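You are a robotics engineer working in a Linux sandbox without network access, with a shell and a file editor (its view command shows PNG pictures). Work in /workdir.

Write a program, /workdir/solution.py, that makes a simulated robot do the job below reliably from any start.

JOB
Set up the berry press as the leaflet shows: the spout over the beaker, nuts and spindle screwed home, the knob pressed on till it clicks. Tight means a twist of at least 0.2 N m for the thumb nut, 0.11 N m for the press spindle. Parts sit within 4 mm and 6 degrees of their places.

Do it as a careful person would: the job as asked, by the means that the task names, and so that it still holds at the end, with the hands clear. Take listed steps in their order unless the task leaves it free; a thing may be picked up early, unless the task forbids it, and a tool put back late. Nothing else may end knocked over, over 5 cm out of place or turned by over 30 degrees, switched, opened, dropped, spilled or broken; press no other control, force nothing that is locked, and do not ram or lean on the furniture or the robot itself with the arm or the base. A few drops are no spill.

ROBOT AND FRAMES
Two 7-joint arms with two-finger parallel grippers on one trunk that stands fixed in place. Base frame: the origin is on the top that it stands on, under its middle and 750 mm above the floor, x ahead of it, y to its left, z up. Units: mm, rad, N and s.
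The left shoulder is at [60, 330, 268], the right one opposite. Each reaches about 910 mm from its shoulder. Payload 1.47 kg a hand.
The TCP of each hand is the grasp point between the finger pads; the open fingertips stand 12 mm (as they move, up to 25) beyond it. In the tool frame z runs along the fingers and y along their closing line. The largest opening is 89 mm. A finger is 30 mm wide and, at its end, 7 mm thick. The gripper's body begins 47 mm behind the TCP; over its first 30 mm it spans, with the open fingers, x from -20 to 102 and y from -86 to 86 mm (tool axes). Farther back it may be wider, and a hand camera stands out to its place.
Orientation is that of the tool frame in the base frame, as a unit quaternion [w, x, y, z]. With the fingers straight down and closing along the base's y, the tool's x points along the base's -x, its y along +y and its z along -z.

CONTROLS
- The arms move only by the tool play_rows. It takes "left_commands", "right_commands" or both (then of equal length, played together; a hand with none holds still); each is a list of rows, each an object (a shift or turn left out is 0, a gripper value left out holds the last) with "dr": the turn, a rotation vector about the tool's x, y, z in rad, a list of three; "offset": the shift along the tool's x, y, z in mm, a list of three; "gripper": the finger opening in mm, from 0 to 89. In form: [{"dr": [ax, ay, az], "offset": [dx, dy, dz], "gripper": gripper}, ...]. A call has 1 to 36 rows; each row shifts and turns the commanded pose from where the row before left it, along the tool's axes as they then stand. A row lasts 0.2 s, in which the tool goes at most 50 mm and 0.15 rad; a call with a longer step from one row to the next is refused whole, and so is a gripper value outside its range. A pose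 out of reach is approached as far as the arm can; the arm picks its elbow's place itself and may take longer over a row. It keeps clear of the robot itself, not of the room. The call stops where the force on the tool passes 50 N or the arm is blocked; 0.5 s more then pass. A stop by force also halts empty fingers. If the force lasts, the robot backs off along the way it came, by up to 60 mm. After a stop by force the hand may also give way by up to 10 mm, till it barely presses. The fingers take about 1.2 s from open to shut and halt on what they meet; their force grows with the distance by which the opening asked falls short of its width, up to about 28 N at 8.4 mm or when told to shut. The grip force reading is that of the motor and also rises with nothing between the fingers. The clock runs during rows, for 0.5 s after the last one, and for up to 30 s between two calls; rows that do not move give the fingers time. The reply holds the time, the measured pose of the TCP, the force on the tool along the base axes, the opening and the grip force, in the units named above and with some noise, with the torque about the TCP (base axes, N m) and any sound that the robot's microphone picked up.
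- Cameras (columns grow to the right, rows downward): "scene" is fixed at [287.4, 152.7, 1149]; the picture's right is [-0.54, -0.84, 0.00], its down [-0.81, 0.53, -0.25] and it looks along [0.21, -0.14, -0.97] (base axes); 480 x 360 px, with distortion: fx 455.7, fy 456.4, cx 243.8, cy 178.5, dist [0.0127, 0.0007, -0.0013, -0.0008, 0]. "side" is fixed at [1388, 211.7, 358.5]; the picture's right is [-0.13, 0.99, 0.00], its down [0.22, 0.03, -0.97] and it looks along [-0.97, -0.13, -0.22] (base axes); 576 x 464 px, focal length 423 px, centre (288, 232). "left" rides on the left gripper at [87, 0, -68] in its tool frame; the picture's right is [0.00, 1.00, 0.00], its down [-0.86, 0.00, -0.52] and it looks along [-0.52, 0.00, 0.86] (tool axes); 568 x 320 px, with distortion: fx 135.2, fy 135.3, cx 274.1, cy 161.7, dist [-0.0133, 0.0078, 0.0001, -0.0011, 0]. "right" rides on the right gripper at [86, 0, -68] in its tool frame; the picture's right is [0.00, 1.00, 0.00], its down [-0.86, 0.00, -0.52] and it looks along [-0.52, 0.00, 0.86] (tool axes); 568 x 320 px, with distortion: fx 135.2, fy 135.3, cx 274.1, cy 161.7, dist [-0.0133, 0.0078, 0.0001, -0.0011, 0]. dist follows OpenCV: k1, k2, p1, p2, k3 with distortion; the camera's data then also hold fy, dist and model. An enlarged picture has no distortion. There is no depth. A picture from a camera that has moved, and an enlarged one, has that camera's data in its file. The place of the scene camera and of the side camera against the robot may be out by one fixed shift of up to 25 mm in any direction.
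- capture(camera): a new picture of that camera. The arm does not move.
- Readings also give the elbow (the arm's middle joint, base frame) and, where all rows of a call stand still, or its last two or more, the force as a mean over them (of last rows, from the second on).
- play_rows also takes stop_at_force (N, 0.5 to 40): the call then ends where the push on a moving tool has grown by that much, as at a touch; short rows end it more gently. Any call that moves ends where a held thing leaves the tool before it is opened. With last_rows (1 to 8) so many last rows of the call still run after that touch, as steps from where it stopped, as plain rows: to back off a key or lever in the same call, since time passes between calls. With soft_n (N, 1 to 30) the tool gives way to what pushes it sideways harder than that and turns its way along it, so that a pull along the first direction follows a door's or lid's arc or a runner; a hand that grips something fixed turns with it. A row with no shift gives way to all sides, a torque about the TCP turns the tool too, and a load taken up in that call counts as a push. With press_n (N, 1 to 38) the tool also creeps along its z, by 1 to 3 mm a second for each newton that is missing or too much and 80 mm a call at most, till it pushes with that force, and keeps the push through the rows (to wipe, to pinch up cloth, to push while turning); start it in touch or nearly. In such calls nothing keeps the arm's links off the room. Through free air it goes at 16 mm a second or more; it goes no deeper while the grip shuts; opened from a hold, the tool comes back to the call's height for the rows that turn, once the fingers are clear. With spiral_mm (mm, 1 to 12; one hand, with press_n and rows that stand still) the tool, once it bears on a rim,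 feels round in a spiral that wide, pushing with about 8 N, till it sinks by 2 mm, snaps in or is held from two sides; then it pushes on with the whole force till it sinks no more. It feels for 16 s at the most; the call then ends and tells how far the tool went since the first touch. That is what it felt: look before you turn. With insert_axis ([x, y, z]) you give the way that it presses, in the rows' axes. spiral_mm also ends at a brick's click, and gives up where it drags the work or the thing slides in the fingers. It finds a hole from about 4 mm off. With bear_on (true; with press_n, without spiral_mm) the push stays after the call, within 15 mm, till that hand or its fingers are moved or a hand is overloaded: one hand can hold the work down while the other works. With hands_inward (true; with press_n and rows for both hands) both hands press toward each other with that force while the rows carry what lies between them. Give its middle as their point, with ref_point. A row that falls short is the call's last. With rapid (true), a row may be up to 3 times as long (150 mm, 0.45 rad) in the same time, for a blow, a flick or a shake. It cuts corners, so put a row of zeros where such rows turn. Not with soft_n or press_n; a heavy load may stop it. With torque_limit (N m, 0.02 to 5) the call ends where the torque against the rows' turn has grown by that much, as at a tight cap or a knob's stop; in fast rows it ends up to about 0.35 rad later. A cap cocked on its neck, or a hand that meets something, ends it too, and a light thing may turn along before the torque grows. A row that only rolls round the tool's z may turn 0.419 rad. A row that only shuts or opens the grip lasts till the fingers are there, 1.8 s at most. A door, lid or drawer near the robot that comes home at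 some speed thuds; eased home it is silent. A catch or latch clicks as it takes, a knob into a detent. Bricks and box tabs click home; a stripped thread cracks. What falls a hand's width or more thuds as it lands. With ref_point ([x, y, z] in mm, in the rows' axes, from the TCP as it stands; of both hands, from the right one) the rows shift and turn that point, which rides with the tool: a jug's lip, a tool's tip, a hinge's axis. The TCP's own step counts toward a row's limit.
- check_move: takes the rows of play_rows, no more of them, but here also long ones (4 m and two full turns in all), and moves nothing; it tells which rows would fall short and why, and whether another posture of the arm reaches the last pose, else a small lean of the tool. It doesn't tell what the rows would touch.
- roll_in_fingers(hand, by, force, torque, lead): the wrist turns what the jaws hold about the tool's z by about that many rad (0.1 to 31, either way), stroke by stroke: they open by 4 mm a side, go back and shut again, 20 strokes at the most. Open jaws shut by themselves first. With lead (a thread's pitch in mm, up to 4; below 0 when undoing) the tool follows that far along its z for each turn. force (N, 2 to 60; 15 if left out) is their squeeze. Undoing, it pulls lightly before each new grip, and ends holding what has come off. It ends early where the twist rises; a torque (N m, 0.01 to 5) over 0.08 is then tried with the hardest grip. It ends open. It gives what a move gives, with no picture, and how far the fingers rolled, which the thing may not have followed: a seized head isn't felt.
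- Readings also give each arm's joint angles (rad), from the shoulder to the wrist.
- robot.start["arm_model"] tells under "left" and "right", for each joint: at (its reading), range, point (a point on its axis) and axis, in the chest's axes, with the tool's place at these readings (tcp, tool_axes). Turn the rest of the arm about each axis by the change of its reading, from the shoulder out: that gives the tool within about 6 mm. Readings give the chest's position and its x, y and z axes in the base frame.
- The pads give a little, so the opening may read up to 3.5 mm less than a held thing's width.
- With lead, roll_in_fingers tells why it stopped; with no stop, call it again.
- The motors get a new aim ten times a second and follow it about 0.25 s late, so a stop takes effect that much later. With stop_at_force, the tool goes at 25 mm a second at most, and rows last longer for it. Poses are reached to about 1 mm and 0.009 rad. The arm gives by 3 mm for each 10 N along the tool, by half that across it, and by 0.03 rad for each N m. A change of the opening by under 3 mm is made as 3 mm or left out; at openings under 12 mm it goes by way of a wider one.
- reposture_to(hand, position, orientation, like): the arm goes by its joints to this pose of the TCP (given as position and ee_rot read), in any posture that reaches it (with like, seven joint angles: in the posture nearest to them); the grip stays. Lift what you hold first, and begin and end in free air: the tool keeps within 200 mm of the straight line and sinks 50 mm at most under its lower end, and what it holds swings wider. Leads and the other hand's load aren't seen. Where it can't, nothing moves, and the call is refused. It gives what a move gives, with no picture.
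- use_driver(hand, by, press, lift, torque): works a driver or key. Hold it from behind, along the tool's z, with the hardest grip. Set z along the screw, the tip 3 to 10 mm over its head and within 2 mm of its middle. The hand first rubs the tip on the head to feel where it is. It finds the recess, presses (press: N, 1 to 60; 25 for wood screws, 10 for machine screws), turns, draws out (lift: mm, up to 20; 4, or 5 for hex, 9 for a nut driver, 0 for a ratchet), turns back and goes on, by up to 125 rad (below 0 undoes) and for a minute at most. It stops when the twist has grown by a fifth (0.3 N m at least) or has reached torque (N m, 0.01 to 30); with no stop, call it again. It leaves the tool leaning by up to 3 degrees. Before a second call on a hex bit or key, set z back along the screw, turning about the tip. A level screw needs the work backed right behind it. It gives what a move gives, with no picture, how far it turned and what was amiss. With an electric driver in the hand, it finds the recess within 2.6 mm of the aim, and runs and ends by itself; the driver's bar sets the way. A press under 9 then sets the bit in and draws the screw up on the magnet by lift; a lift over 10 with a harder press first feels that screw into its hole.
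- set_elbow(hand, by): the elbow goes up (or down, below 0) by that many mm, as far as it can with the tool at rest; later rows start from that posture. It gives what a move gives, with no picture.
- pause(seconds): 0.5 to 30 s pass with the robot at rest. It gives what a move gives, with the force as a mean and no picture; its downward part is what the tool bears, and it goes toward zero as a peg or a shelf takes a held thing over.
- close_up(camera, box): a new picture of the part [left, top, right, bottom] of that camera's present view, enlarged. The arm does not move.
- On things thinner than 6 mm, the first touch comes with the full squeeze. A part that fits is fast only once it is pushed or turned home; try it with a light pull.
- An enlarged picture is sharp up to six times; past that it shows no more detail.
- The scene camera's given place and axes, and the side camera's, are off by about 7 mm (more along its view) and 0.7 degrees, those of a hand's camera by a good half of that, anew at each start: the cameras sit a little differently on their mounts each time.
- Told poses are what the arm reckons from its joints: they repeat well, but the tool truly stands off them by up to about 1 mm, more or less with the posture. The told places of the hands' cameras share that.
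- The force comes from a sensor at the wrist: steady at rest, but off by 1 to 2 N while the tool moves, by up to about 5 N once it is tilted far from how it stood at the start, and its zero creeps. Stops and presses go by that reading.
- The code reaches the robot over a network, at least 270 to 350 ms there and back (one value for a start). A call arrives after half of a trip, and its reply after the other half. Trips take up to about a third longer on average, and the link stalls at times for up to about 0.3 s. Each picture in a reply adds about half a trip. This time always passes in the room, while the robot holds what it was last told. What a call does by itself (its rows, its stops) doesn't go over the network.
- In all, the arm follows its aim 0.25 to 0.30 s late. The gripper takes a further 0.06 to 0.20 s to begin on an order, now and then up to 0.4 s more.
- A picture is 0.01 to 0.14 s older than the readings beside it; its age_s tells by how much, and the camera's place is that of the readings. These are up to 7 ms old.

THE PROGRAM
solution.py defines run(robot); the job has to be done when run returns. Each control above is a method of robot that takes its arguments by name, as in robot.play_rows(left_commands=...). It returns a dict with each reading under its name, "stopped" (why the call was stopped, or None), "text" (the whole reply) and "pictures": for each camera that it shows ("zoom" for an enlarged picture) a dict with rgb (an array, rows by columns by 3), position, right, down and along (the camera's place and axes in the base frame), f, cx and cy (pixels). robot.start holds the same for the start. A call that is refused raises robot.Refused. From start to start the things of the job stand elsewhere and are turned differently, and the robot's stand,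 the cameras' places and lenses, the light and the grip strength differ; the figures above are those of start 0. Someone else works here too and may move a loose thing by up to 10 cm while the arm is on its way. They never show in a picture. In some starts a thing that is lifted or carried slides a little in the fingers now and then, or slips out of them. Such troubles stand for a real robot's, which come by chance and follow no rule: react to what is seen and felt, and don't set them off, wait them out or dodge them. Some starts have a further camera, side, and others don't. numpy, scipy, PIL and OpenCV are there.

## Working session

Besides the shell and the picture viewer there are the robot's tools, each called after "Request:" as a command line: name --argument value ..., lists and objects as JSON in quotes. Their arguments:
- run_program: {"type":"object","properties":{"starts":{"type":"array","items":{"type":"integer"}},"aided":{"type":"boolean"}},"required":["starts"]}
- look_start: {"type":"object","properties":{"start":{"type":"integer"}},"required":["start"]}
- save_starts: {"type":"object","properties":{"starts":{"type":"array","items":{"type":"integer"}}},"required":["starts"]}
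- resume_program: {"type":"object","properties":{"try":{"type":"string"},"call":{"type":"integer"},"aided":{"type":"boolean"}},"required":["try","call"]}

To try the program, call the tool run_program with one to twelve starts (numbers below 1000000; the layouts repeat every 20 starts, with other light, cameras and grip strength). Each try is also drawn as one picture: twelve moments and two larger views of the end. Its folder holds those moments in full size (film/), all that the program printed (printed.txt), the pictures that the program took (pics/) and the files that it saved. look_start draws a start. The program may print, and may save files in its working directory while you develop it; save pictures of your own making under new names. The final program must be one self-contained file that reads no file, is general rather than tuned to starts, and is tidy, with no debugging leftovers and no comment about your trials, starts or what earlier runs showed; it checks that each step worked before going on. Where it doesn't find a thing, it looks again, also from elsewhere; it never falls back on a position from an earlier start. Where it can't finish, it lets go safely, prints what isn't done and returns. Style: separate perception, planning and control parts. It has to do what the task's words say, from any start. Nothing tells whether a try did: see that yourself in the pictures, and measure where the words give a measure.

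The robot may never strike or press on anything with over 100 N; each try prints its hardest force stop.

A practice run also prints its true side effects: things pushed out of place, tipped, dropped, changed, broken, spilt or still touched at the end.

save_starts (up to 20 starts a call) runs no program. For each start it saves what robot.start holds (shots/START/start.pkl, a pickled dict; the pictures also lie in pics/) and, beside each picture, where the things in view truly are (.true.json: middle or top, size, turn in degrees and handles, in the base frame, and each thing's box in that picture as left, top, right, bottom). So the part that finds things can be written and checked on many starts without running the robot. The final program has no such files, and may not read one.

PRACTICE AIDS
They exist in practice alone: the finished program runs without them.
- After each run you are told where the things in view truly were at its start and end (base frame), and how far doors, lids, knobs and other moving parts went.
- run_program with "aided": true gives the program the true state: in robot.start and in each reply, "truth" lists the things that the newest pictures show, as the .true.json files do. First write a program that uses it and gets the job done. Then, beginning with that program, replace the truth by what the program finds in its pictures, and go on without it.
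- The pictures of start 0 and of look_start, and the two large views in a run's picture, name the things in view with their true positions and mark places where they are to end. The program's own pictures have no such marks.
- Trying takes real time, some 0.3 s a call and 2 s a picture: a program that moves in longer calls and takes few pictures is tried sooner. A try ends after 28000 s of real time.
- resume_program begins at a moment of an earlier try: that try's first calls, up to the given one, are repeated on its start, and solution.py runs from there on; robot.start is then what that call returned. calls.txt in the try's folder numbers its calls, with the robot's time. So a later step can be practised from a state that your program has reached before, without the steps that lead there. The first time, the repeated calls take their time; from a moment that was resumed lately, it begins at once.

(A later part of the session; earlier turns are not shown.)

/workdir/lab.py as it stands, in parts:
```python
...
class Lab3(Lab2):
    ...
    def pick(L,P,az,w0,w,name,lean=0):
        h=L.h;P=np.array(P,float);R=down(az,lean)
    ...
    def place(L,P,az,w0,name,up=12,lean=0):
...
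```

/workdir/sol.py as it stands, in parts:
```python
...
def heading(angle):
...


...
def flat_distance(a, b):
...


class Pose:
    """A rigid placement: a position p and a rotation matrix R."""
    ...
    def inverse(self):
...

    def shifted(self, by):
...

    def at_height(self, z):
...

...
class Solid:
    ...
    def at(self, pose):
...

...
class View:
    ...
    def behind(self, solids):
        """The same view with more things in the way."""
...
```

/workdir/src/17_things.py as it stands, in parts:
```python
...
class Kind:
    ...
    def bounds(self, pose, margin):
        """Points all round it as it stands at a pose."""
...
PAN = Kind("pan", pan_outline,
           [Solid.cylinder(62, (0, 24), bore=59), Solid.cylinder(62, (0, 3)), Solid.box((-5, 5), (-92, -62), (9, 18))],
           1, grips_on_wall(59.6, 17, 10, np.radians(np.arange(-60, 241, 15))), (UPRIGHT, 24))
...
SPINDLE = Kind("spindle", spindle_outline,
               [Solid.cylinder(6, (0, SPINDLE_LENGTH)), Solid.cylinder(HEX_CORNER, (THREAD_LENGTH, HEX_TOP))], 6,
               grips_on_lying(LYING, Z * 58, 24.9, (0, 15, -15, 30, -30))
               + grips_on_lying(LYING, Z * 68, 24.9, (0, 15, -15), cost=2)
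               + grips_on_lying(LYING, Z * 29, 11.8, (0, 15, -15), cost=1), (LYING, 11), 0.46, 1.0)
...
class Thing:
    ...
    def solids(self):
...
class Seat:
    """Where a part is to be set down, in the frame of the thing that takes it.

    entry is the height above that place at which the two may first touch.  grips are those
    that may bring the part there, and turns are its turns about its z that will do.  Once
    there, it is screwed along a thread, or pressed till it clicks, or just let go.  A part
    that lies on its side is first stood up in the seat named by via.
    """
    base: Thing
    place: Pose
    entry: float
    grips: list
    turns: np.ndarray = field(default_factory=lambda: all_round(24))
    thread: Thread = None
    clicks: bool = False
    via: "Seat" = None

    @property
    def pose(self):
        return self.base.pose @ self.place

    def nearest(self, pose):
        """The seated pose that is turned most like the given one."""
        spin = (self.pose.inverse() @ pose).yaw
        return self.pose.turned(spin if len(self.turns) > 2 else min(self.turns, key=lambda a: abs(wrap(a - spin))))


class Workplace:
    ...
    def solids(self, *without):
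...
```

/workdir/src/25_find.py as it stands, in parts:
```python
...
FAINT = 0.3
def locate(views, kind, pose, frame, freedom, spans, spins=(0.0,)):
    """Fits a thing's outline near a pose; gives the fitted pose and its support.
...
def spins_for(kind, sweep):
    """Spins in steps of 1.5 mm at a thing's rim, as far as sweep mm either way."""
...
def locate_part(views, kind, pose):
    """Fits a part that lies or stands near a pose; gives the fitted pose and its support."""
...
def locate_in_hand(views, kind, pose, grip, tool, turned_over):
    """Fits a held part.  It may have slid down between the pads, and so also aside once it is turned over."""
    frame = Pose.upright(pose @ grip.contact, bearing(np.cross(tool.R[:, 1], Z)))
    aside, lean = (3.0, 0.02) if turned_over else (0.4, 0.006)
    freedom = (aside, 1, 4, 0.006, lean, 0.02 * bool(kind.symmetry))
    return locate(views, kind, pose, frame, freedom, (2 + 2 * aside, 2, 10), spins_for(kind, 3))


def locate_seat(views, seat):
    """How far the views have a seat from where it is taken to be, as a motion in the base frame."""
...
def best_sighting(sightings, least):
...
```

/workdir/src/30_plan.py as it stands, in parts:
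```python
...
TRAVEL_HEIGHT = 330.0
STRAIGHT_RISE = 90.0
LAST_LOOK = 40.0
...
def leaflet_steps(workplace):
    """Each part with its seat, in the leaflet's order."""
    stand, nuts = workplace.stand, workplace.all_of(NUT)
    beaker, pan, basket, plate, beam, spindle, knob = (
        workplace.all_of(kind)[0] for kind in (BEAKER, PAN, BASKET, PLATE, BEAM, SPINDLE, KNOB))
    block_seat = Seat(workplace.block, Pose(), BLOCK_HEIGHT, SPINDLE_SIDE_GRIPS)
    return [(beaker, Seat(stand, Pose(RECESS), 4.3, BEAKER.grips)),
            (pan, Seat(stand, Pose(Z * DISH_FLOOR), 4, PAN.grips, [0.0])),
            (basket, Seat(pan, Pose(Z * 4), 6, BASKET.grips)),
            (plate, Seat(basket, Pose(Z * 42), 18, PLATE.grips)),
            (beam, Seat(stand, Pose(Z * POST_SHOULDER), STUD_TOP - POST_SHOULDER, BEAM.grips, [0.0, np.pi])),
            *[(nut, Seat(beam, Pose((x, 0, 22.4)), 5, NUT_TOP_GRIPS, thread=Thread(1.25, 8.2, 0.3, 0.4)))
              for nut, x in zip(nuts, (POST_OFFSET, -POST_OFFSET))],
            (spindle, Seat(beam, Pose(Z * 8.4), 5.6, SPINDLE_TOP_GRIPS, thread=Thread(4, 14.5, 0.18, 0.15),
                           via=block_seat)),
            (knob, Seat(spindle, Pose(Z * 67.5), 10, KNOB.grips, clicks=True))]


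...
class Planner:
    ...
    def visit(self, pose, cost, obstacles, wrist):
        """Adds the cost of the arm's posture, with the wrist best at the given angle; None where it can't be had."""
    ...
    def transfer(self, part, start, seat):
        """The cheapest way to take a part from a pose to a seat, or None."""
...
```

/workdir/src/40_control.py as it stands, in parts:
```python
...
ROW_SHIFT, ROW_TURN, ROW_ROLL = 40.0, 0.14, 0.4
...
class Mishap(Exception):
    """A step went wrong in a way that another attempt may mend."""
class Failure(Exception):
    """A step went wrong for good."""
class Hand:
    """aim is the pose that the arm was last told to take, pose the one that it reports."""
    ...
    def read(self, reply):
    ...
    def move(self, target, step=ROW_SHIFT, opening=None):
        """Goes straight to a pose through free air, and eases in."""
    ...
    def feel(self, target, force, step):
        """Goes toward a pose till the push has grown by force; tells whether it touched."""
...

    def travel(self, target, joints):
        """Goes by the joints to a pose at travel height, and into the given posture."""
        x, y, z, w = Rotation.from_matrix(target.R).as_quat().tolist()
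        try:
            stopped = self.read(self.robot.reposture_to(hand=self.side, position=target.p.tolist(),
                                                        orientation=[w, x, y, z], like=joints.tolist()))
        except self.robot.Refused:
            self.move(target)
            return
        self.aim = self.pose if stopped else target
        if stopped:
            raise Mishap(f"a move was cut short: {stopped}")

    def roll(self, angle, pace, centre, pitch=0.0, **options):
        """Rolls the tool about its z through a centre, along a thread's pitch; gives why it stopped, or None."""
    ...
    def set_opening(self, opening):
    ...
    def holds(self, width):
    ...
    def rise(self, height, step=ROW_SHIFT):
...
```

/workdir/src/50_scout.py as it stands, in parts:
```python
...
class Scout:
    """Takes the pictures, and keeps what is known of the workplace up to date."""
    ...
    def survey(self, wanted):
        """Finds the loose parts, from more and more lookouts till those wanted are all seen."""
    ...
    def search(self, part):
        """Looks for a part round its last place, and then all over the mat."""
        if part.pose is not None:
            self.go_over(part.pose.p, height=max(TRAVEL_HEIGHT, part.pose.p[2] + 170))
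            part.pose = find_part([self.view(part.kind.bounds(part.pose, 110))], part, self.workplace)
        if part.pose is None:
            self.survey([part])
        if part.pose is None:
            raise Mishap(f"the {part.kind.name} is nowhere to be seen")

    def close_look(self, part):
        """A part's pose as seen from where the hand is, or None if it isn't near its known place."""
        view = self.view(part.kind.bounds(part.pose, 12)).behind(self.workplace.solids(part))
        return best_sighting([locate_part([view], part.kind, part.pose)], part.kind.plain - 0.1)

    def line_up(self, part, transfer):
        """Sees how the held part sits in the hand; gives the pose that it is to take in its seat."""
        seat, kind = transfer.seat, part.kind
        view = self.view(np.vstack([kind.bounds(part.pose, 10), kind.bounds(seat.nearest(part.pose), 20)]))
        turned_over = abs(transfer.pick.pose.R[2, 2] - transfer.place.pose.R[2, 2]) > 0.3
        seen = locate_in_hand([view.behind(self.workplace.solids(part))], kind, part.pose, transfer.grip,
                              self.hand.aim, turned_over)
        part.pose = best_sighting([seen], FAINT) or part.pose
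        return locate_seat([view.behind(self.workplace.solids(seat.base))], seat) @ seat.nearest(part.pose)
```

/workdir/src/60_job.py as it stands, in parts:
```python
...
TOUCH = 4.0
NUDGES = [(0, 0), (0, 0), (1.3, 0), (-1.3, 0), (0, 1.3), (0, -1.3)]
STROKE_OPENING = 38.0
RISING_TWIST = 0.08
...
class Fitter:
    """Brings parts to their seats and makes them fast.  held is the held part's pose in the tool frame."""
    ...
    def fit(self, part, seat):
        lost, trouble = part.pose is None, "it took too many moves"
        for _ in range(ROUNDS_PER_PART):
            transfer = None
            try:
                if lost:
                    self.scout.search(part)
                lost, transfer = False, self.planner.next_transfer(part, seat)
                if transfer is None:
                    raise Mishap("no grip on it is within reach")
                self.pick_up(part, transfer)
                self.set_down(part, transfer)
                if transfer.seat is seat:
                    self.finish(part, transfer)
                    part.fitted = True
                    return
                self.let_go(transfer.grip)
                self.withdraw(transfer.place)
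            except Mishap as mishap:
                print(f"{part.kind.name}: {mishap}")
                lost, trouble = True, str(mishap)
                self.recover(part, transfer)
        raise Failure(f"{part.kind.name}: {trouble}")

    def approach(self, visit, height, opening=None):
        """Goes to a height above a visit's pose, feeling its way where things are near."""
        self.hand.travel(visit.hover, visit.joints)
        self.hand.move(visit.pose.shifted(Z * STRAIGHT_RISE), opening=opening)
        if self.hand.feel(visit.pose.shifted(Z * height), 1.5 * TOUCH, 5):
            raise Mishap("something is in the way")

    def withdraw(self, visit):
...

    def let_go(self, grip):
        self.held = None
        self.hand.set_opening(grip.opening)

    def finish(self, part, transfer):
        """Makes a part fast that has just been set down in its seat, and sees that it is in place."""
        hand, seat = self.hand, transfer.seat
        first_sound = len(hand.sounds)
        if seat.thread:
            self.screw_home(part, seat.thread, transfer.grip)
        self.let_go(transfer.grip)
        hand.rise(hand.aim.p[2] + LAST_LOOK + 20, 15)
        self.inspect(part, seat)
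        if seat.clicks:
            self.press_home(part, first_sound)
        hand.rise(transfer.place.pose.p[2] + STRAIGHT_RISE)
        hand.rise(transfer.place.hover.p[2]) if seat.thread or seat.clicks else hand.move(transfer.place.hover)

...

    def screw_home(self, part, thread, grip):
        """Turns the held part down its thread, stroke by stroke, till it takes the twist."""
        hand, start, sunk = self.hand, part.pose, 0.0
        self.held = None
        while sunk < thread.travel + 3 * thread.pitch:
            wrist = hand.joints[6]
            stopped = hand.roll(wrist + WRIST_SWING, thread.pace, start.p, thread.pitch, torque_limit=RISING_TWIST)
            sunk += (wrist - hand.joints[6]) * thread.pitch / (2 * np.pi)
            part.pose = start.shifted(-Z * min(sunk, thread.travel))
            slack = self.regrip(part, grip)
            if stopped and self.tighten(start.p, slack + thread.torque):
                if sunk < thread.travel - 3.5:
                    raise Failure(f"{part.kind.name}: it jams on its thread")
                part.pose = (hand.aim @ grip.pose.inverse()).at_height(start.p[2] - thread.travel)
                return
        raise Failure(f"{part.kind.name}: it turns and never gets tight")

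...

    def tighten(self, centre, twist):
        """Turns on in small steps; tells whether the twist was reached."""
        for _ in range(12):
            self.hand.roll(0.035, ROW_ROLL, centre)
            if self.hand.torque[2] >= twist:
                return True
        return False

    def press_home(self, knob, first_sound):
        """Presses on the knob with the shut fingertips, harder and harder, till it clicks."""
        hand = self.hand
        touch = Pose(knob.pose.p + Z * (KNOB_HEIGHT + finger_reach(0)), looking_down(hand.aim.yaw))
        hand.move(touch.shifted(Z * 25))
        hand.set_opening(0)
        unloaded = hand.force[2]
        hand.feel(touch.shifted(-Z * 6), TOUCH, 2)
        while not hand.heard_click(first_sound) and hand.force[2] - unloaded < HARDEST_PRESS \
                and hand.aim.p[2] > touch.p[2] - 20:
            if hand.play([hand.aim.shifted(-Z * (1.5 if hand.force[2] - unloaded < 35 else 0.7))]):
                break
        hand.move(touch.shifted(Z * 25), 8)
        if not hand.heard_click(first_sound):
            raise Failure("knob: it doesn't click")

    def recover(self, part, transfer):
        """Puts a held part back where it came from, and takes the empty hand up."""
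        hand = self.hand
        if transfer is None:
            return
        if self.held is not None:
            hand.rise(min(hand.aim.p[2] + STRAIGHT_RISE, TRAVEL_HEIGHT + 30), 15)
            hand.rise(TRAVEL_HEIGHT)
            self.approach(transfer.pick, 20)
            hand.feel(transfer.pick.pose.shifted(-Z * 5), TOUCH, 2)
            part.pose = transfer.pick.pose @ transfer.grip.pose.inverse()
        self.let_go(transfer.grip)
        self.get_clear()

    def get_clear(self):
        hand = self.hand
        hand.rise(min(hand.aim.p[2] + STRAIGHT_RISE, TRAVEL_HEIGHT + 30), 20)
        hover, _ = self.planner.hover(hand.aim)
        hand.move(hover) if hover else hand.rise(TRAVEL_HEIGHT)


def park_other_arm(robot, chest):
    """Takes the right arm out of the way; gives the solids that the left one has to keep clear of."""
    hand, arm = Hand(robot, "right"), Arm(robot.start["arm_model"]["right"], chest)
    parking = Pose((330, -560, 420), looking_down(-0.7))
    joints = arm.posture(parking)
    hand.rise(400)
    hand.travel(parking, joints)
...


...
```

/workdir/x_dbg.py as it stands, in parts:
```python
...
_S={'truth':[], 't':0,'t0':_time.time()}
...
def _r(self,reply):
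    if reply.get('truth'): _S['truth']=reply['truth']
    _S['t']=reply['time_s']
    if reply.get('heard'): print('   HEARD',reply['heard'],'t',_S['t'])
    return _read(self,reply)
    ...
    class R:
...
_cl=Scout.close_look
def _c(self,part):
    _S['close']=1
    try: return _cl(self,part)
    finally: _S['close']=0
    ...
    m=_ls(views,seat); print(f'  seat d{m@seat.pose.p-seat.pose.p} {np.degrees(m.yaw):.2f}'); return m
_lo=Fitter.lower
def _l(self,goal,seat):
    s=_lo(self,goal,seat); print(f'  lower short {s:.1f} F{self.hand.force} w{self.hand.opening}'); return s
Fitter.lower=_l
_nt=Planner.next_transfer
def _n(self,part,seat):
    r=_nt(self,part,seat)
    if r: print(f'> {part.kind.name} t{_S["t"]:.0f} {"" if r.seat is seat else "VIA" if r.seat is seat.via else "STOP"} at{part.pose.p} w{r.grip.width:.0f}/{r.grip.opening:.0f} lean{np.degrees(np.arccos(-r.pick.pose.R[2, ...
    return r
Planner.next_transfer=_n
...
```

Request:
resume_program --try "019_start0" --call 173 --aided true

```text
start 0: the program ran to its end; ended at 583 s after 113 calls; force stops 0; side effects: bp nut1 is still touched; picture: runs/020_start0/film.png
truly, at the start (base frame, mm): juice beaker middle [366.0, -248.0, 32.0], turned -33.0 degrees; juice pan middle [245.0, -53.0, 24.0], turned -135.0 degrees; currant basket middle [479.0, -131.0, 42.0], turned -125.0 degrees; pressing plate middle [686.0, 177.0, 30.0], turned -23.0 degrees; cross beam middle [549.0, 286.0, 19.0], turned 126.0 degrees; thumb nut middle [602.0, 98.0, 20.0], turned 153.0 degrees; thumb nut middle [701.0, 295.0, 20.0], turned 25.0 degrees; press spindle middle [561.0, 8.0, 22.0], turned 91.0 degrees; star knob middle [590.0, -52.0, 25.0], turned -42.0 degrees; nutcracker lever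 middle [190.0, 723.0, 218.0], turned to 95.0 degrees (shut 95.0, open 0.0); spinner lid middle [503.0, 649.0, 156.0], turned to -0.0 degrees (shut 0.0, open 100.0); spinner basket middle [499.0, 654.0, 80.0], turned to -0.0 degrees (shut 0.0, open 360.0); salad spinner middle [500.0, 667.0, 79.0], turned 45.0 degrees; nutcracker middle [269.0, 828.0, 41.0], turned 143.0 degrees; walnut middle [90.0, 674.0, 20.0], turned 46.0 degrees; walnut middle [62.0, 650.0, 20.0], turned 47.0 degrees
truly, at the end (base frame, mm): juice beaker middle [462.0, 4.0, 44.0], turned -18.0 degrees; juice pan middle [406.0, 60.0, 84.0], turned 42.0 degrees; currant basket middle [398.0, 71.0, 106.0], turned -65.0 degrees; pressing plate middle [398.0, 71.0, 136.0], turned -9.0 degrees; cross beam middle [397.0, 71.0, 169.0], turned -135.0 degrees; thumb nut middle [602.0, 98.0, 20.0], turned 153.0 degrees; thumb nut middle [439.0, 230.0, 201.0], turned -1.0 degrees; press spindle middle [561.0, 8.0, 22.0], turned 91.0 degrees; star knob middle [590.0, -52.0, 25.0], turned -42.0 degrees; press leaflet middle [226.0, 242.0, 133.0], turned 46.0 degrees; press stand middle [414.0, 54.0, 101.0], turned 45.0 degrees; press work board middle [435.0, 32.0, 17.0], turned 45.0 degrees; spinner lid middle [503.0, 649.0, 156.0], turned to -0.0 degrees (shut 0.0, open 100.0)
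truly, parts that move: nutcracker lever turns from 95 (shut) to 0 (open) degrees: 95 at the start, 95 to 95 on the way, 95 at the end; spinner lid turns from 0 (shut) to 100 (open) degrees: -0 at the start, -0 to -0 on the way, -0 at the end; spinner basket turns from 0 (shut) to 360 (open) degrees: -0 at the start, -0 to -0 on the way, -0 at the end
[441.42 227.53 237.31] [459.5 133.1 236.7] [ 0.37 -0.09  0.09  2.11  0.    1.11  1.24] [ 86.44   0.32 -69.02]
-1.6  | -0.7 -58.3 z-1.1 F-1,-0 | 4.9 -74.2 z-1.0 F-1,-0 | 8.6 -79.9 z-1.2 F-1,-0 | 10.4 -82.6 z-1.3 F-0,-0 | 11.7 -83.7 z-1.3 F-1,-0
-0.8  | 13.8 -88.5 z-1.2 F-0,-1 | 13.7 -89.5 z-1.4 F-1,-0 | 14.1 -89.9 z-1.3 F-1,-1 | 14.0 -89.0 z-1.3 F-1,-0 | 13.9 -88.8 z-1.4 F-1,-0
0  | 16.0 -92.8 z-1.4 F-1,-0 | 15.1 -92.8 z-1.4 F-1,-0 | 15.1 -91.8 z-1.9 F-1,-0 | 14.6 -91.3 z-2.4 F-1,-1 | 14.1 -90.6 z-1.5 F-1,-0
0.8  | 15.7 -94.4 z-1.5 F-0,-0 | 14.9 -94.3 z-6.5 F-0,-0 | 14.9 -93.3 z-6.4 F-2,1 | 14.4 -93.6 z-6.4 F-2,-0 | 14.1 -92.2 z-6.5 F-0,-1
1.6  | 15.4 -95.6 z-1.5 F-1,-0 | 14.6 -95.7 z-2.4 F1,2 | 14.6 -95.0 z-6.5 F-0,0 | 14.1 -93.6 z-6.4 F-1,0 | 13.4 -93.6 z-6.5 F-1,0
(2.5, 0) -1.705841300112553 [ 16.38 -93.63  -6.61] [-0.84  0.31  4.48] 25.5 535.5 stopped in row 3 (left hand): it sank and bears again, or is held from two sides; the commanded pose is now the measured one stopped in row 3 (left hand): it sank and bears again, or is held from two sides; the commanded pose is now the measured one 27.919285774230957
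(0, -2.5) -7.805841300112547 [  0.48  -2.63 -88.41] [-0.3  -0.64 -0.1 ] 25.5 555.6 None chest axes: [[1.0, 0.0, 0.0], [0.0, 1.0, 0.0], [0.0, 0.0, 1.0]] 25.30860948562622
(-2, 2) -8.505841300112536 [ -2.42   2.37 -87.81] [-0.35 -0.49 -0.06] 25.5 577.4 None chest axes: [[1.0, 0.0, 0.0], [0.0, 1.0, 0.0], [0.0, 0.0, 1.0]] 24.090270519256592
```

```bash
cd /workdir && python3 - <<'E'
def sub(f,a,b):
    s=open(f).read(); assert s.count(a)==1,(f,a,s.count(a)); open(f,'w').write(s.replace(a,b))
def between(f,a,b,new):
    s=open(f).read(); i=s.index(a); j=s.index(b,i) if b else len(s); open(f,'w').write(s[:i]+new+s[j:])
f='src/25_find.py'
sub(f,'''    aside, lean = (3.0, 0.02) if turned_over else (0.4, 0.006)
    freedom = (aside, 1, 4, 0.006, lean, 0.02 * bool(kind.symmetry))
    return locate(views, kind, pose, frame, freedom, (2 + 2 * aside, 2, 10), spins_for(kind, 3))''',
'''    lean = 0.02 if kind is SPINDLE else 0.008
    freedom = (3 if turned_over else 0.1, 1, 4, 0.006, lean, 0.01 * bool(kind.symmetry))
    return locate(views, kind, pose, frame, freedom, (8 if turned_over else 0, 1, 10))''')
sub(f,'< 55)','< 65)')
f='src/17_things.py'
sub(f,'''    that lies on its side is first stood up in the seat named by via.
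''','''    that lies on its side is first stood up in the seat named by via.  A part that would
    hide its seat is held to one side by peek while the seat is looked at.
''')
sub(f,'''    via: "Seat" = None
''','''    via: "Seat" = None
    peek: float = 0.0
''')
f='src/30_plan.py'
sub(f,'''BEAM.grips, [0.0, np.pi])),''','''BEAM.grips, [0.0, np.pi],
                        peek=25)),''')
sub(f,'Seat(spindle, Pose(Z * 67.5), 10,','Seat(beam, Pose(Z * 61), 10,')
f='src/40_control.py'
sub(f,'''    def travel(self''','''    def feel_round(self, radius):
        """From a touch on a rim, feels round in a spiral for the way down."""
        down = (self.aim.R.T @ -Z).tolist()
        self.read(self.robot.play_rows(**{f"{self.side}_commands": [{}] * 3}, press_n=5, spiral_mm=radius,
                                       insert_axis=down))
        self.aim = self.pose

    def travel(self''')
f='src/50_scout.py'
between(f,'    def line_up',None,'''    def line_up(self, part, held, transfer):
        """Sees anew where the held part and its seat are; gives the pose that the part is to take."""
        seat, kind, hand = transfer.seat, part.kind, self.hand
        expected = hand.aim @ held
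        view = self.view(np.vstack([kind.bounds(expected, 10), kind.bounds(seat.nearest(expected), 20)]))
        part.pose = hand.aim @ held
        turned_over = abs(transfer.pick.pose.R[2, 2] - transfer.place.pose.R[2, 2]) > 0.3
        views = [view.behind(self.workplace.solids(part))]
        seen = locate_in_hand(views, kind, part.pose, transfer.grip, hand.aim, turned_over)
        part.pose = best_sighting([seen], FAINT) or part.pose
        return locate_seat([view.behind(self.workplace.solids(seat.base))], seat) @ seat.nearest(part.pose)
''')
between(f,'''        if part.pose is None:
            self.survey([part])''','    def close_look','''        for _ in range(2):
            if part.pose is None:
                self.survey([part])
        if part.pose is None:
            raise Failure(f"the {part.kind.name} is nowhere to be seen")

''')
f='src/60_job.py'
sub(f,'NUDGES = [(0, 0), (0, 0), (1.3, 0), (-1.3, 0), (0, 1.3), (0, -1.3)]\n','LOOK_GAP = 20.0\n')
sub(f,'''                self.withdraw(transfer.place)
''','''                self.get_clear()
''')
between(f,'    def approach','    def let_go','''    def approach(self, visit, offset, opening=None):
        """Goes to a point above a visit's pose, feeling its way where things are near."""
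        self.hand.travel(visit.hover, visit.joints)
        self.hand.move(visit.pose.shifted(offset).at_height(visit.pose.p[2] + STRAIGHT_RISE), opening=opening)
        if self.hand.feel(visit.pose.shifted(offset), 1.5 * TOUCH, 5):
            raise Mishap("something is in the way")

    def check_grip(self, grip):
        if not self.hand.holds(grip.width):
            raise Mishap("it isn't in the fingers")

    def pick_up(self, part, transfer):
        hand, grip = self.hand, transfer.grip
        self.approach(transfer.pick, Z * LAST_LOOK, grip.opening)
        seen = self.scout.close_look(part)
        if seen is None:
            raise Mishap("it isn't where it was")
        grasp = seen @ part.pose.inverse() @ transfer.pick.pose
        part.pose = grasp @ grip.pose.inverse()
        hand.move(grasp.shifted(Z * LAST_LOOK))
        if hand.feel(grasp, 1.5 * TOUCH, 3):
            raise Mishap("the fingers met something on the way down")
        hand.set_opening(0)
        self.check_grip(grip)
        part.pose = self.scout.close_look(part, keep_turn=part.kind is PAN) or part.pose
        self.held = hand.aim.inverse() @ part.pose
        hand.rise(grasp.p[2] + STRAIGHT_RISE, 12)
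        self.check_grip(grip)
        hand.move(transfer.pick.hover, 25)
        self.check_grip(grip)

    def set_down(self, part, transfer):
        """Lines the part up with its seat by sight and lowers it by touch, till it goes all the way in."""
        hand, seat = self.hand, transfer.seat
        height, aside = Z * (seat.entry + LOOK_GAP), transfer.place.pose.R[:, 1] * seat.peek
        self.approach(transfer.place, height + aside)
        for _ in range(3):
            self.check_grip(transfer.grip)
            goal = self.scout.line_up(part, self.held, transfer)
            self.held = hand.aim.inverse() @ part.pose
            tool = goal @ self.held.inverse()
            hand.move(tool.shifted(height), 10)
            seated = self.lower(tool, seat)
            self.check_grip(transfer.grip)
            if seated:
                part.pose = goal.shifted((hand.pose.p - tool.p) * [1, 1, 0])
                return
            hand.move(tool.shifted(height).at_height(hand.aim.p[2] + LOOK_GAP), 10)
            hand.move(tool.shifted(height + aside), 10)
        raise Mishap("it doesn't go into its seat")

    def lower(self, tool, seat):
        """Lowers the held part till it stops; tells whether the tool got down to the given pose."""
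        hand, slack = self.hand, max(seat.entry / 2, 2.5) if seat.entry else 10
        if not hand.feel(tool.shifted(Z * (seat.entry + 5)), TOUCH, 3):
            hand.feel(tool.shifted(-Z * 8), TOUCH, 1.5)
        short = hand.pose.p[2] - tool.p[2]
        if min(slack, 3) < short < seat.entry + 3 and seat.entry:
            hand.feel_round(4)
        return abs(hand.pose.p[2] - tool.p[2]) < slack

''')
between(f,'''        hand.rise(transfer.place.pose.p[2] + STRAIGHT_RISE)''','    def screw_home','''        self.get_clear()

    def inspect(self, part):
        seen = self.scout.close_look(part, keep_turn=True)
        if seen is None:
            raise Mishap("it isn't to be seen in its seat")
        off, part.pose = flat_distance(seen.p, part.pose.p), part.pose.shifted((seen.p - part.pose.p) * [1, 1, 0])
        if off > 3.2:
            raise Mishap("it sits off its place")

''')
sub(f,'self.inspect(part, seat)','self.inspect(part)')
between(f,'    def tighten','    def press_home','''    def tighten(self, centre, twist):
        """Turns on in small steps; tells whether the twist was reached, and read twice in a row."""
        reached = False
        for _ in range(16):
            self.hand.roll(0.01 if reached else 0.035, ROW_ROLL, centre)
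            if reached and self.hand.torque[2] >= twist:
                return True
            reached = self.hand.torque[2] >= twist
        return False

''')
between(f,'    def recover','def park_other_arm','''    def recover(self, part, transfer):
        """Puts a part that is still held back where it came from, and takes the empty hand up."""
        hand = self.hand
        if self.held is not None:
            hand.set_opening(0)
            if hand.holds(transfer.grip.width):
                self.get_clear()
                self.approach(transfer.pick, Z * LOOK_GAP)
                hand.feel(transfer.pick.pose.shifted(-Z * 5), TOUCH, 2)
                part.pose = transfer.pick.pose @ transfer.grip.pose.inverse()
        if transfer is not None:
            self.let_go(transfer.grip)
        self.get_clear()

    def get_clear(self):
        """Goes straight up, and on to travel height."""
        hand = self.hand
        hand.rise(min(hand.aim.p[2] + STRAIGHT_RISE, TRAVEL_HEIGHT + 20), 20)
        hover, _ = self.planner.hover(hand.aim)
        hand.move(hover or hand.aim.at_height(max(hand.aim.p[2], TRAVEL_HEIGHT)))


''')
f='src/50_scout.py'
between(f,'    def close_look','    def line_up','''    def close_look(self, part, keep_turn=False):
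        """A part's pose as seen from where the hand is, or None if it isn't near its known place."""
        view = self.view(part.kind.bounds(part.pose, 12)).behind(self.workplace.solids(part))
        seen = best_sighting([locate_part([view], part.kind, part.pose)], part.kind.plain - 0.12)
        return Pose(seen.p, part.pose.R) if seen and keep_turn else seen

''')
f='x_dbg.py'
sub(f,'''def _c(self,part):
    _S['close']=1
    try: return _cl(self,part)''','''def _c(self,part,**k):
    _S['close']=1
    try: return _cl(self,part,**k)''')
between(f,'_lo=Fitter.lower','_nt=','''_lo=Fitter.lower
def _l(self,tool,seat):
    s=_lo(self,tool,seat); print(f'  lower {s} d{self.hand.pose.p-tool.p} F{self.hand.force} w{self.hand.opening}'); return s
Fitter.lower=_l
_fr=Hand.feel_round
def _f(self,radius):
    p=self.pose.p; t=_S['t']; _fr(self,radius); print(f'  SPIRAL d{self.pose.p-p} {_S["t"]-t:.0f}s',_S['stopped'])
Hand.feel_round=_f
''')
sub(f,'''    _S['t']=reply['time_s']
''','''    _S['t']=reply['time_s']; _S['stopped']=reply['stopped']
''')
open(f,'a').write('''_ft=Fitter.fit
def _fit(self,part,seat):
    import pickle
    W=self.planner.workplace; P=lambda p:None if p is None else (p.p,p.R)
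    pickle.dump(dict(t=_S['t'],things=[(P(t.pose),t.fitted) for t in [W.stand,W.block]+W.parts],mount=P(self.scout.mount),cam=P(self.hand.camera_place)),open(f'state{sum(p.fitted for p in W.parts)}.pkl','wb'))
    _ft(self,part,seat); print(f'  real {_time.time()-_S["t0"]:.0f}s')
Fitter.fit=_fit
''')
E
cat > x_off.py <<'E'
_lu=Scout.line_up
_n_off={}
def _off(self,part,held,transfer):
    g=_lu(self,part,held,transfer); k=(id(part),id(transfer.seat)); _n_off[k]=_n_off.get(k,0)+1
    if _n_off[k]>1: return g
    print('  OFFSET'); return g.shifted(2.6*heading(len(_n_off)*1.3))
Scout.line_up=_off
E
python3 build.py x_dbg.py x_off.py && python3 -c "import solution"
```

```text
(no output)
```

Request:
run_program --starts '[1,12]' --aided true

```text
start 1: the program ran to its end; ended at 557 s after 283 calls; force stops 0; side effects: none; picture: runs/021_start1/film.png
truly, at the start (base frame, mm): juice beaker middle [486.0, -123.0, 32.0], turned -179.0 degrees; juice pan middle [224.0, -314.0, 24.0], turned -40.0 degrees; currant basket middle [151.0, -186.0, 42.0], turned 59.0 degrees; pressing plate middle [805.0, 197.0, 30.0], turned 157.0 degrees; cross beam middle [508.0, 327.0, 19.0], turned -40.0 degrees; thumb nut middle [484.0, 187.0, 20.0], turned 43.0 degrees; thumb nut middle [711.0, 77.0, 20.0], turned 116.0 degrees; press spindle middle [455.0, 276.0, 22.0], turned 108.0 degrees; star knob middle [651.0, 169.0, 25.0], turned 122.0 degrees; press leaflet middle [226.0, 242.0, 133.0], turned 46.0 degrees; press stand middle [414.0, 53.0, 101.0], turned 45.0 degrees; press work board middle [435.0, 32.0, 17.0], turned 45.0 degrees
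truly, at the end (base frame, mm): juice beaker middle [462.0, 4.0, 44.0], turned -176.0 degrees; juice pan middle [406.0, 60.0, 84.0], turned 48.0 degrees; currant basket middle [394.0, 68.0, 106.0], turned 117.0 degrees; pressing plate middle [393.0, 68.0, 136.0], turned 130.0 degrees; cross beam middle [397.0, 71.0, 169.0], turned 45.0 degrees; thumb nut middle [264.0, -140.0, 25.0], turned -157.0 degrees; thumb nut middle [711.0, 77.0, 20.0], turned 116.0 degrees; press spindle middle [455.0, 276.0, 22.0], turned 108.0 degrees; star knob middle [651.0, 169.0, 25.0], turned 122.0 degrees; spinner lid middle [503.0, 649.0, 156.0], turned to -0.0 degrees (shut 0.0, open 100.0); spinner basket middle [499.0, 654.0, 80.0], turned to -0.0 degrees (shut 0.0, open 360.0); salad spinner middle [500.0, 667.0, 79.0], turned 45.0 degrees
truly, parts that move: coffee mill crank turns from 0 (shut) to 360 (open) degrees: -0 at the start, -0 to -0 on the way, -0 at the end; spinner lid turns from 0 (shut) to 100 (open) degrees: -0 at the start, -0 to -0 on the way, -0 at the end; spinner basket turns from 0 (shut) to 360 (open) degrees: -0 at the start, -0 to -0 on the way, -0 at the end
/1
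  seat d[ 0.3 -0.1  0. ] -0.57
  OFFSET
  lower True d[ 1.1 -0.2 -1.4] F[ 0.  -0.1 -1.4] w5.2
  look basket s0.78 d[-0.5  0.2 -0.9] err[ 0.1 -0.7 -0.3] tilt0.1/0
  real 414s
basket: in place
> plate t248  at[805.5 195.1  11.7] w22/37 lean30 cost 2.5+1.0+1.0
  look plate s0.91 d[ 0.2 -0.   0.7] err[ 0.7 -1.9  0.3] tilt0.0/0
  look plate s0.88 d[-0.1 -0.8  0.1] err[ 0.5 -1.7  0.4] tilt0.0/0
  hand s0.84 d[ 0. -0. -0.] [-0.1 -0.1 -0. ] err[-0.2 -2.2 -0.1] tilt0.1/0
  seat d[-0.2 -0.9  0. ] 0.00
  OFFSET
  SPIRAL d[ -2.6   1.7 -17.9] 10s stopped in row 3 (left hand): it sank and bears again, or is held from two sides; the commanded pose is now the measured one
  lower True d[-2.4  1.7 -0.4] F[2.5 1.6 1.4] w21.6
  look plate s0.75 d[ 0.5 -0.3 -0.4] err[ 0.2 -1.4 -0. ] tilt0.1/0
  real 524s
plate: in place
> beam t304  at[508.9 326.3  12.1] w26/41 lean0 cost 3.0+0.8+0.4
  look beam s0.93 d[ 0.2 -0.  -0. ] err[ 1.1 -0.7  0. ] y-0.6 tilt0.0/0
  look beam s0.90 d[-0.5 -0.3  0.1] err[ 0.7 -0.9  0.1] y0.1 tilt0.1/0
  hand s0.77 d[-0.1  0.1 -0. ] [-0.1 -0.  -0. ] err[-0.1 -0.7  0.7] y-0.0 tilt0.3/1
  seat d[0. 0. 0.] 0.00
  OFFSET
  SPIRAL d[ -2.    0.7 -27.3] 6s stopped in row 3 (left hand): it sank and bears again, or is held from two sides; the commanded pose is now the measured one
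  lower True d[-1.6  0.3  0.5] F[-0.3  0.3  0.8] w25.6
  look beam s0.76 d[ 0.1 -0.5  0.2] err[ 0.3 -1.3 -0.2] y-0.0 tilt0.0/0
  real 631s
beam: in place
> thumb nut t355 STOP at[484.1 186.5  11.3] w27/42 lean15 cost 1.2+5.5+0.0
  look thumb nut s0.91 d[ 1.2 -1.3 -0.3] err[ 1.3 -1.8 -1. ] tilt0.0/0
  look thumb nut s0.94 d[ 1.5 -1.2  0.3] err[ 0.8 -3.  -0.7] tilt0.0/0
  hand s0.95 d[-0.1 -0.  -0.1] [0.  0.1 0. ] err[-1.5  0.5 -1. ] tilt0.2/0
  seat d[0. 0. 0.] 0.00
  OFFSET
  lower True d[ 1.1 -0.7 -1.2] F[-0.9  0.1  0.7] w26.0
> thumb nut t401  at[ 269.4 -154.5   12. ] w27/42 lean0 cost 0.0+0.0+1.0
  look thumb nut s0.94 d[ 0.5 -1.8 -0.5] err[-1.1 -1.2 -0.5] tilt0.0/0
  look thumb nut s0.94 d[-0.7 -0.4  0.2] err[-0.8 -1.6 -0.3] tilt0.0/1
thumb nut: a move was cut short: stopped in row 7 (left hand): the held thing left the tool; the commanded pose is now the measured one
survey missing: ['thumb nut'] stand [396.3  69.4   0. ] block [170.   65.9  11.9] mount [-1.  -2.1  0.4] t 485.4
survey missing: ['thumb nut'] stand [396.3  69.4   0. ] block [169.6  66.4  11.5] mount [-1.  -2.1  0.4] t 548.7
Stopped: the thumb nut is nowhere to be seen
Not done: thumb nut, thumb nut, spindle, knob

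start 12: the program ran to its end; ended at 869 s after 427 calls; force stops 0; side effects: none; picture: runs/021_start12/film.png
truly, at the start (base frame, mm): juice beaker middle [565.0, -56.0, 32.0], turned -34.0 degrees; juice pan middle [171.0, -120.0, 24.0], turned -52.0 degrees; currant basket middle [281.0, -247.0, 42.0], turned 44.0 degrees; pressing plate middle [758.0, 127.0, 30.0], turned 121.0 degrees; cross beam middle [590.0, 272.0, 19.0], turned 135.0 degrees; thumb nut middle [631.0, 334.0, 20.0], turned 101.0 degrees; thumb nut middle [499.0, -139.0, 20.0], turned -101.0 degrees; press spindle middle [372.0, 198.0, 22.0], turned 122.0 degrees; star knob middle [544.0, 182.0, 25.0], turned -37.0 degrees; press leaflet middle [226.0, 242.0, 133.0], turned 46.0 degrees; press stand middle [414.0, 53.0, 101.0], turned 45.0 degrees; press work board middle [435.0, 32.0, 17.0], turned 45.0 degrees
truly, at the end (base frame, mm): juice beaker middle [463.0, 4.0, 45.0], turned -34.0 degrees; juice pan middle [405.0, 59.0, 84.0], turned 45.0 degrees; currant basket middle [394.0, 68.0, 106.0], turned 117.0 degrees; pressing plate middle [393.0, 66.0, 136.0], turned 137.0 degrees; cross beam middle [396.0, 70.0, 169.0], turned -135.0 degrees; thumb nut middle [458.0, 132.0, 184.0], turned -33.0 degrees; thumb nut middle [333.0, 8.0, 184.0], turned -98.0 degrees; press spindle middle [372.0, 198.0, 22.0], turned 122.0 degrees; star knob middle [544.0, 181.0, 25.0], turned -37.0 degrees; spinner lid middle [503.0, 649.0, 156.0], turned to -0.0 degrees (shut 0.0, open 100.0); spinner basket middle [499.0, 654.0, 80.0], turned to -0.0 degrees (shut 0.0, open 360.0); salad spinner middle [500.0, 667.0, 79.0], turned 45.0 degrees
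truly, parts that move: coffee mill crank turns from 0 (shut) to 360 (open) degrees: -0 at the start, -0 to -0 on the way, -0 at the end; spinner lid turns from 0 (shut) to 100 (open) degrees: -0 at the start, -0 to -0 on the way, -0 at the end; spinner basket turns from 0 (shut) to 360 (open) degrees: -0 at the start, -0 to -0 on the way, -0 at the end
ked; th
   roll 0.03 z204.0 F[-0.2 -0.6  0.6] T0.26 w25.6 
   roll 0.03 z204.0 F[-0.3 -0.7 -0.1] T0.26 w26.0 
   roll 0.03 z203.9 F[-0.3 -0.7  0.3] T0.37 w26.0 
   roll 0.01 z203.9 F[-0.2 -0.8  0.2] T0.38 w26.0 
  look thumb nut s0.80 d[ 0.4  0.5 -0.3] err[ 0.9  0.5 -0.4] tilt0.0/0
  real 1020s
thumb nut: in place
> thumb nut t527  at[ 498.3 -136.5   12. ] w27/42 lean0 cost 0.0+0.0+1.0
  look thumb nut s0.90 d[ 0.1 -2.4 -0.4] err[-0.6  0.1 -0.4] tilt0.0/0
  look thumb nut s0.91 d[-0.6 -0.2 -0.2] err[-0.2  1.  -0.5] tilt0.0/0
  hand s0.90 d[ 0.  -0.   0.1] [ 0.1 -0.1  0. ] err[ 0.3  0.1 -0.4] tilt0.2/0
  seat d[-1.2  0.2 -0.1] -0.08
  OFFSET
  lower True d[ 0.8 -1.3 -0.7] F[ 0.5 -0.9  0.6] w26.0
   roll 4.25 z209.4 F[1.7 3.7 1.2] T0.04 w26.0 
   roll 5.16 z210.1 F[3.4 8.3 3.9] T0.02 w26.0 
   roll 1.78 z209.0 F[ 0.1 -0.4  0.3] T-0.01 w28.0 the amount asked; th
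   roll 0.03 z209.7 F[-0.9 -0.1  0.1] T0.03 w25.6 
   roll 0.03 z209.8 F[-0.4 -0.3  0.1] T0.03 w25.6 
   roll 0.04 z209.8 F[-0.4 -0.3  0.3] T0.03 w25.6 
   roll 0.03 z209.8 F[-0.3 -0.5  0.2] T0.04 w25.6 
   roll 0.03 z209.8 F[-0.3 -0.4  0.5] T0.02 w25.6 
   roll 0.04 z209.8 F[-2.9  1.8  1.4] T0.03 w25.6 
   roll 0.03 z209.8 F[-2.9  1.6  1.3] T0.02 w25.6 
   roll 0.03 z209.8 F[-2.6  1.8  1.4] T0.04 w25.6 
   roll 0.03 z209.8 F[-2.4  1.9  1.4] T0.04 w25.6 
   roll 0.04 z209.8 F[-2.5  1.9  1.3] T0.03 w25.6 
   roll 0.03 z209.7 F[-2.4  2.1  1.5] T0.03 w25.6 
   roll 0.04 z209.7 F[-2.1  1.9  1.4] T0.04 w25.6 
   roll 0.04 z209.7 F[-2.4  2.1  1.2] T0.04 w25.6 
   roll 0.03 z209.7 F[-2.1  2.1  1.2] T0.04 w25.6 
   roll 0.03 z209.7 F[-2.2  2.1  1.2] T0.04 w25.6 
   roll 0.04 z209.7 F[-2.2  2.1  1.2] T0.04 w25.6 
   roll 3.91 z208.8 F[2.  1.7 0.3] T0.03 w25.6 
   roll 5.19 z207.4 F[ 0.3 -0.6  0.2] T0.0 w27.6 
   roll 5.19 z206.0 F[ 3.3 -1.7 -0.2] T0.02 w27.6 
   roll 5.21 z205.9 F[1.  1.8 3.4] T0.03 w26.0 
   roll 5.19 z203.5 F[4.1 1.5 0.1] T0.03 w27.6 
   roll 2.27 z203.1 F[ 1.9 -1.4  0. ] T-0.26 w26.0 the amount asked; th
   roll 0.02 z204.2 F[ 0.1 -0.8  0.5] T0.35 w27.6 
   roll 0.01 z204.2 F[ 0.  -0.9  0.3] T0.33 w27.6 
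  look thumb nut s0.89 d[ 0.4  0.6 -0.2] err[ 0.8  0.5 -0.6] tilt0.0/0
  real 1437s
thumb nut: in place
survey missing: ['spindle'] stand [396.   71.3   0. ] block [169.8  63.4  12.8] mount [ 1.1 -3.   5.2] t 768.1
survey missing: ['spindle'] stand [396.   71.3   0. ] block [170.1  63.7  12.3] mount [ 1.1 -3.   5.2] t 855.0
Stopped: the spindle is nowhere to be seen
Not done: spindle, knob
```

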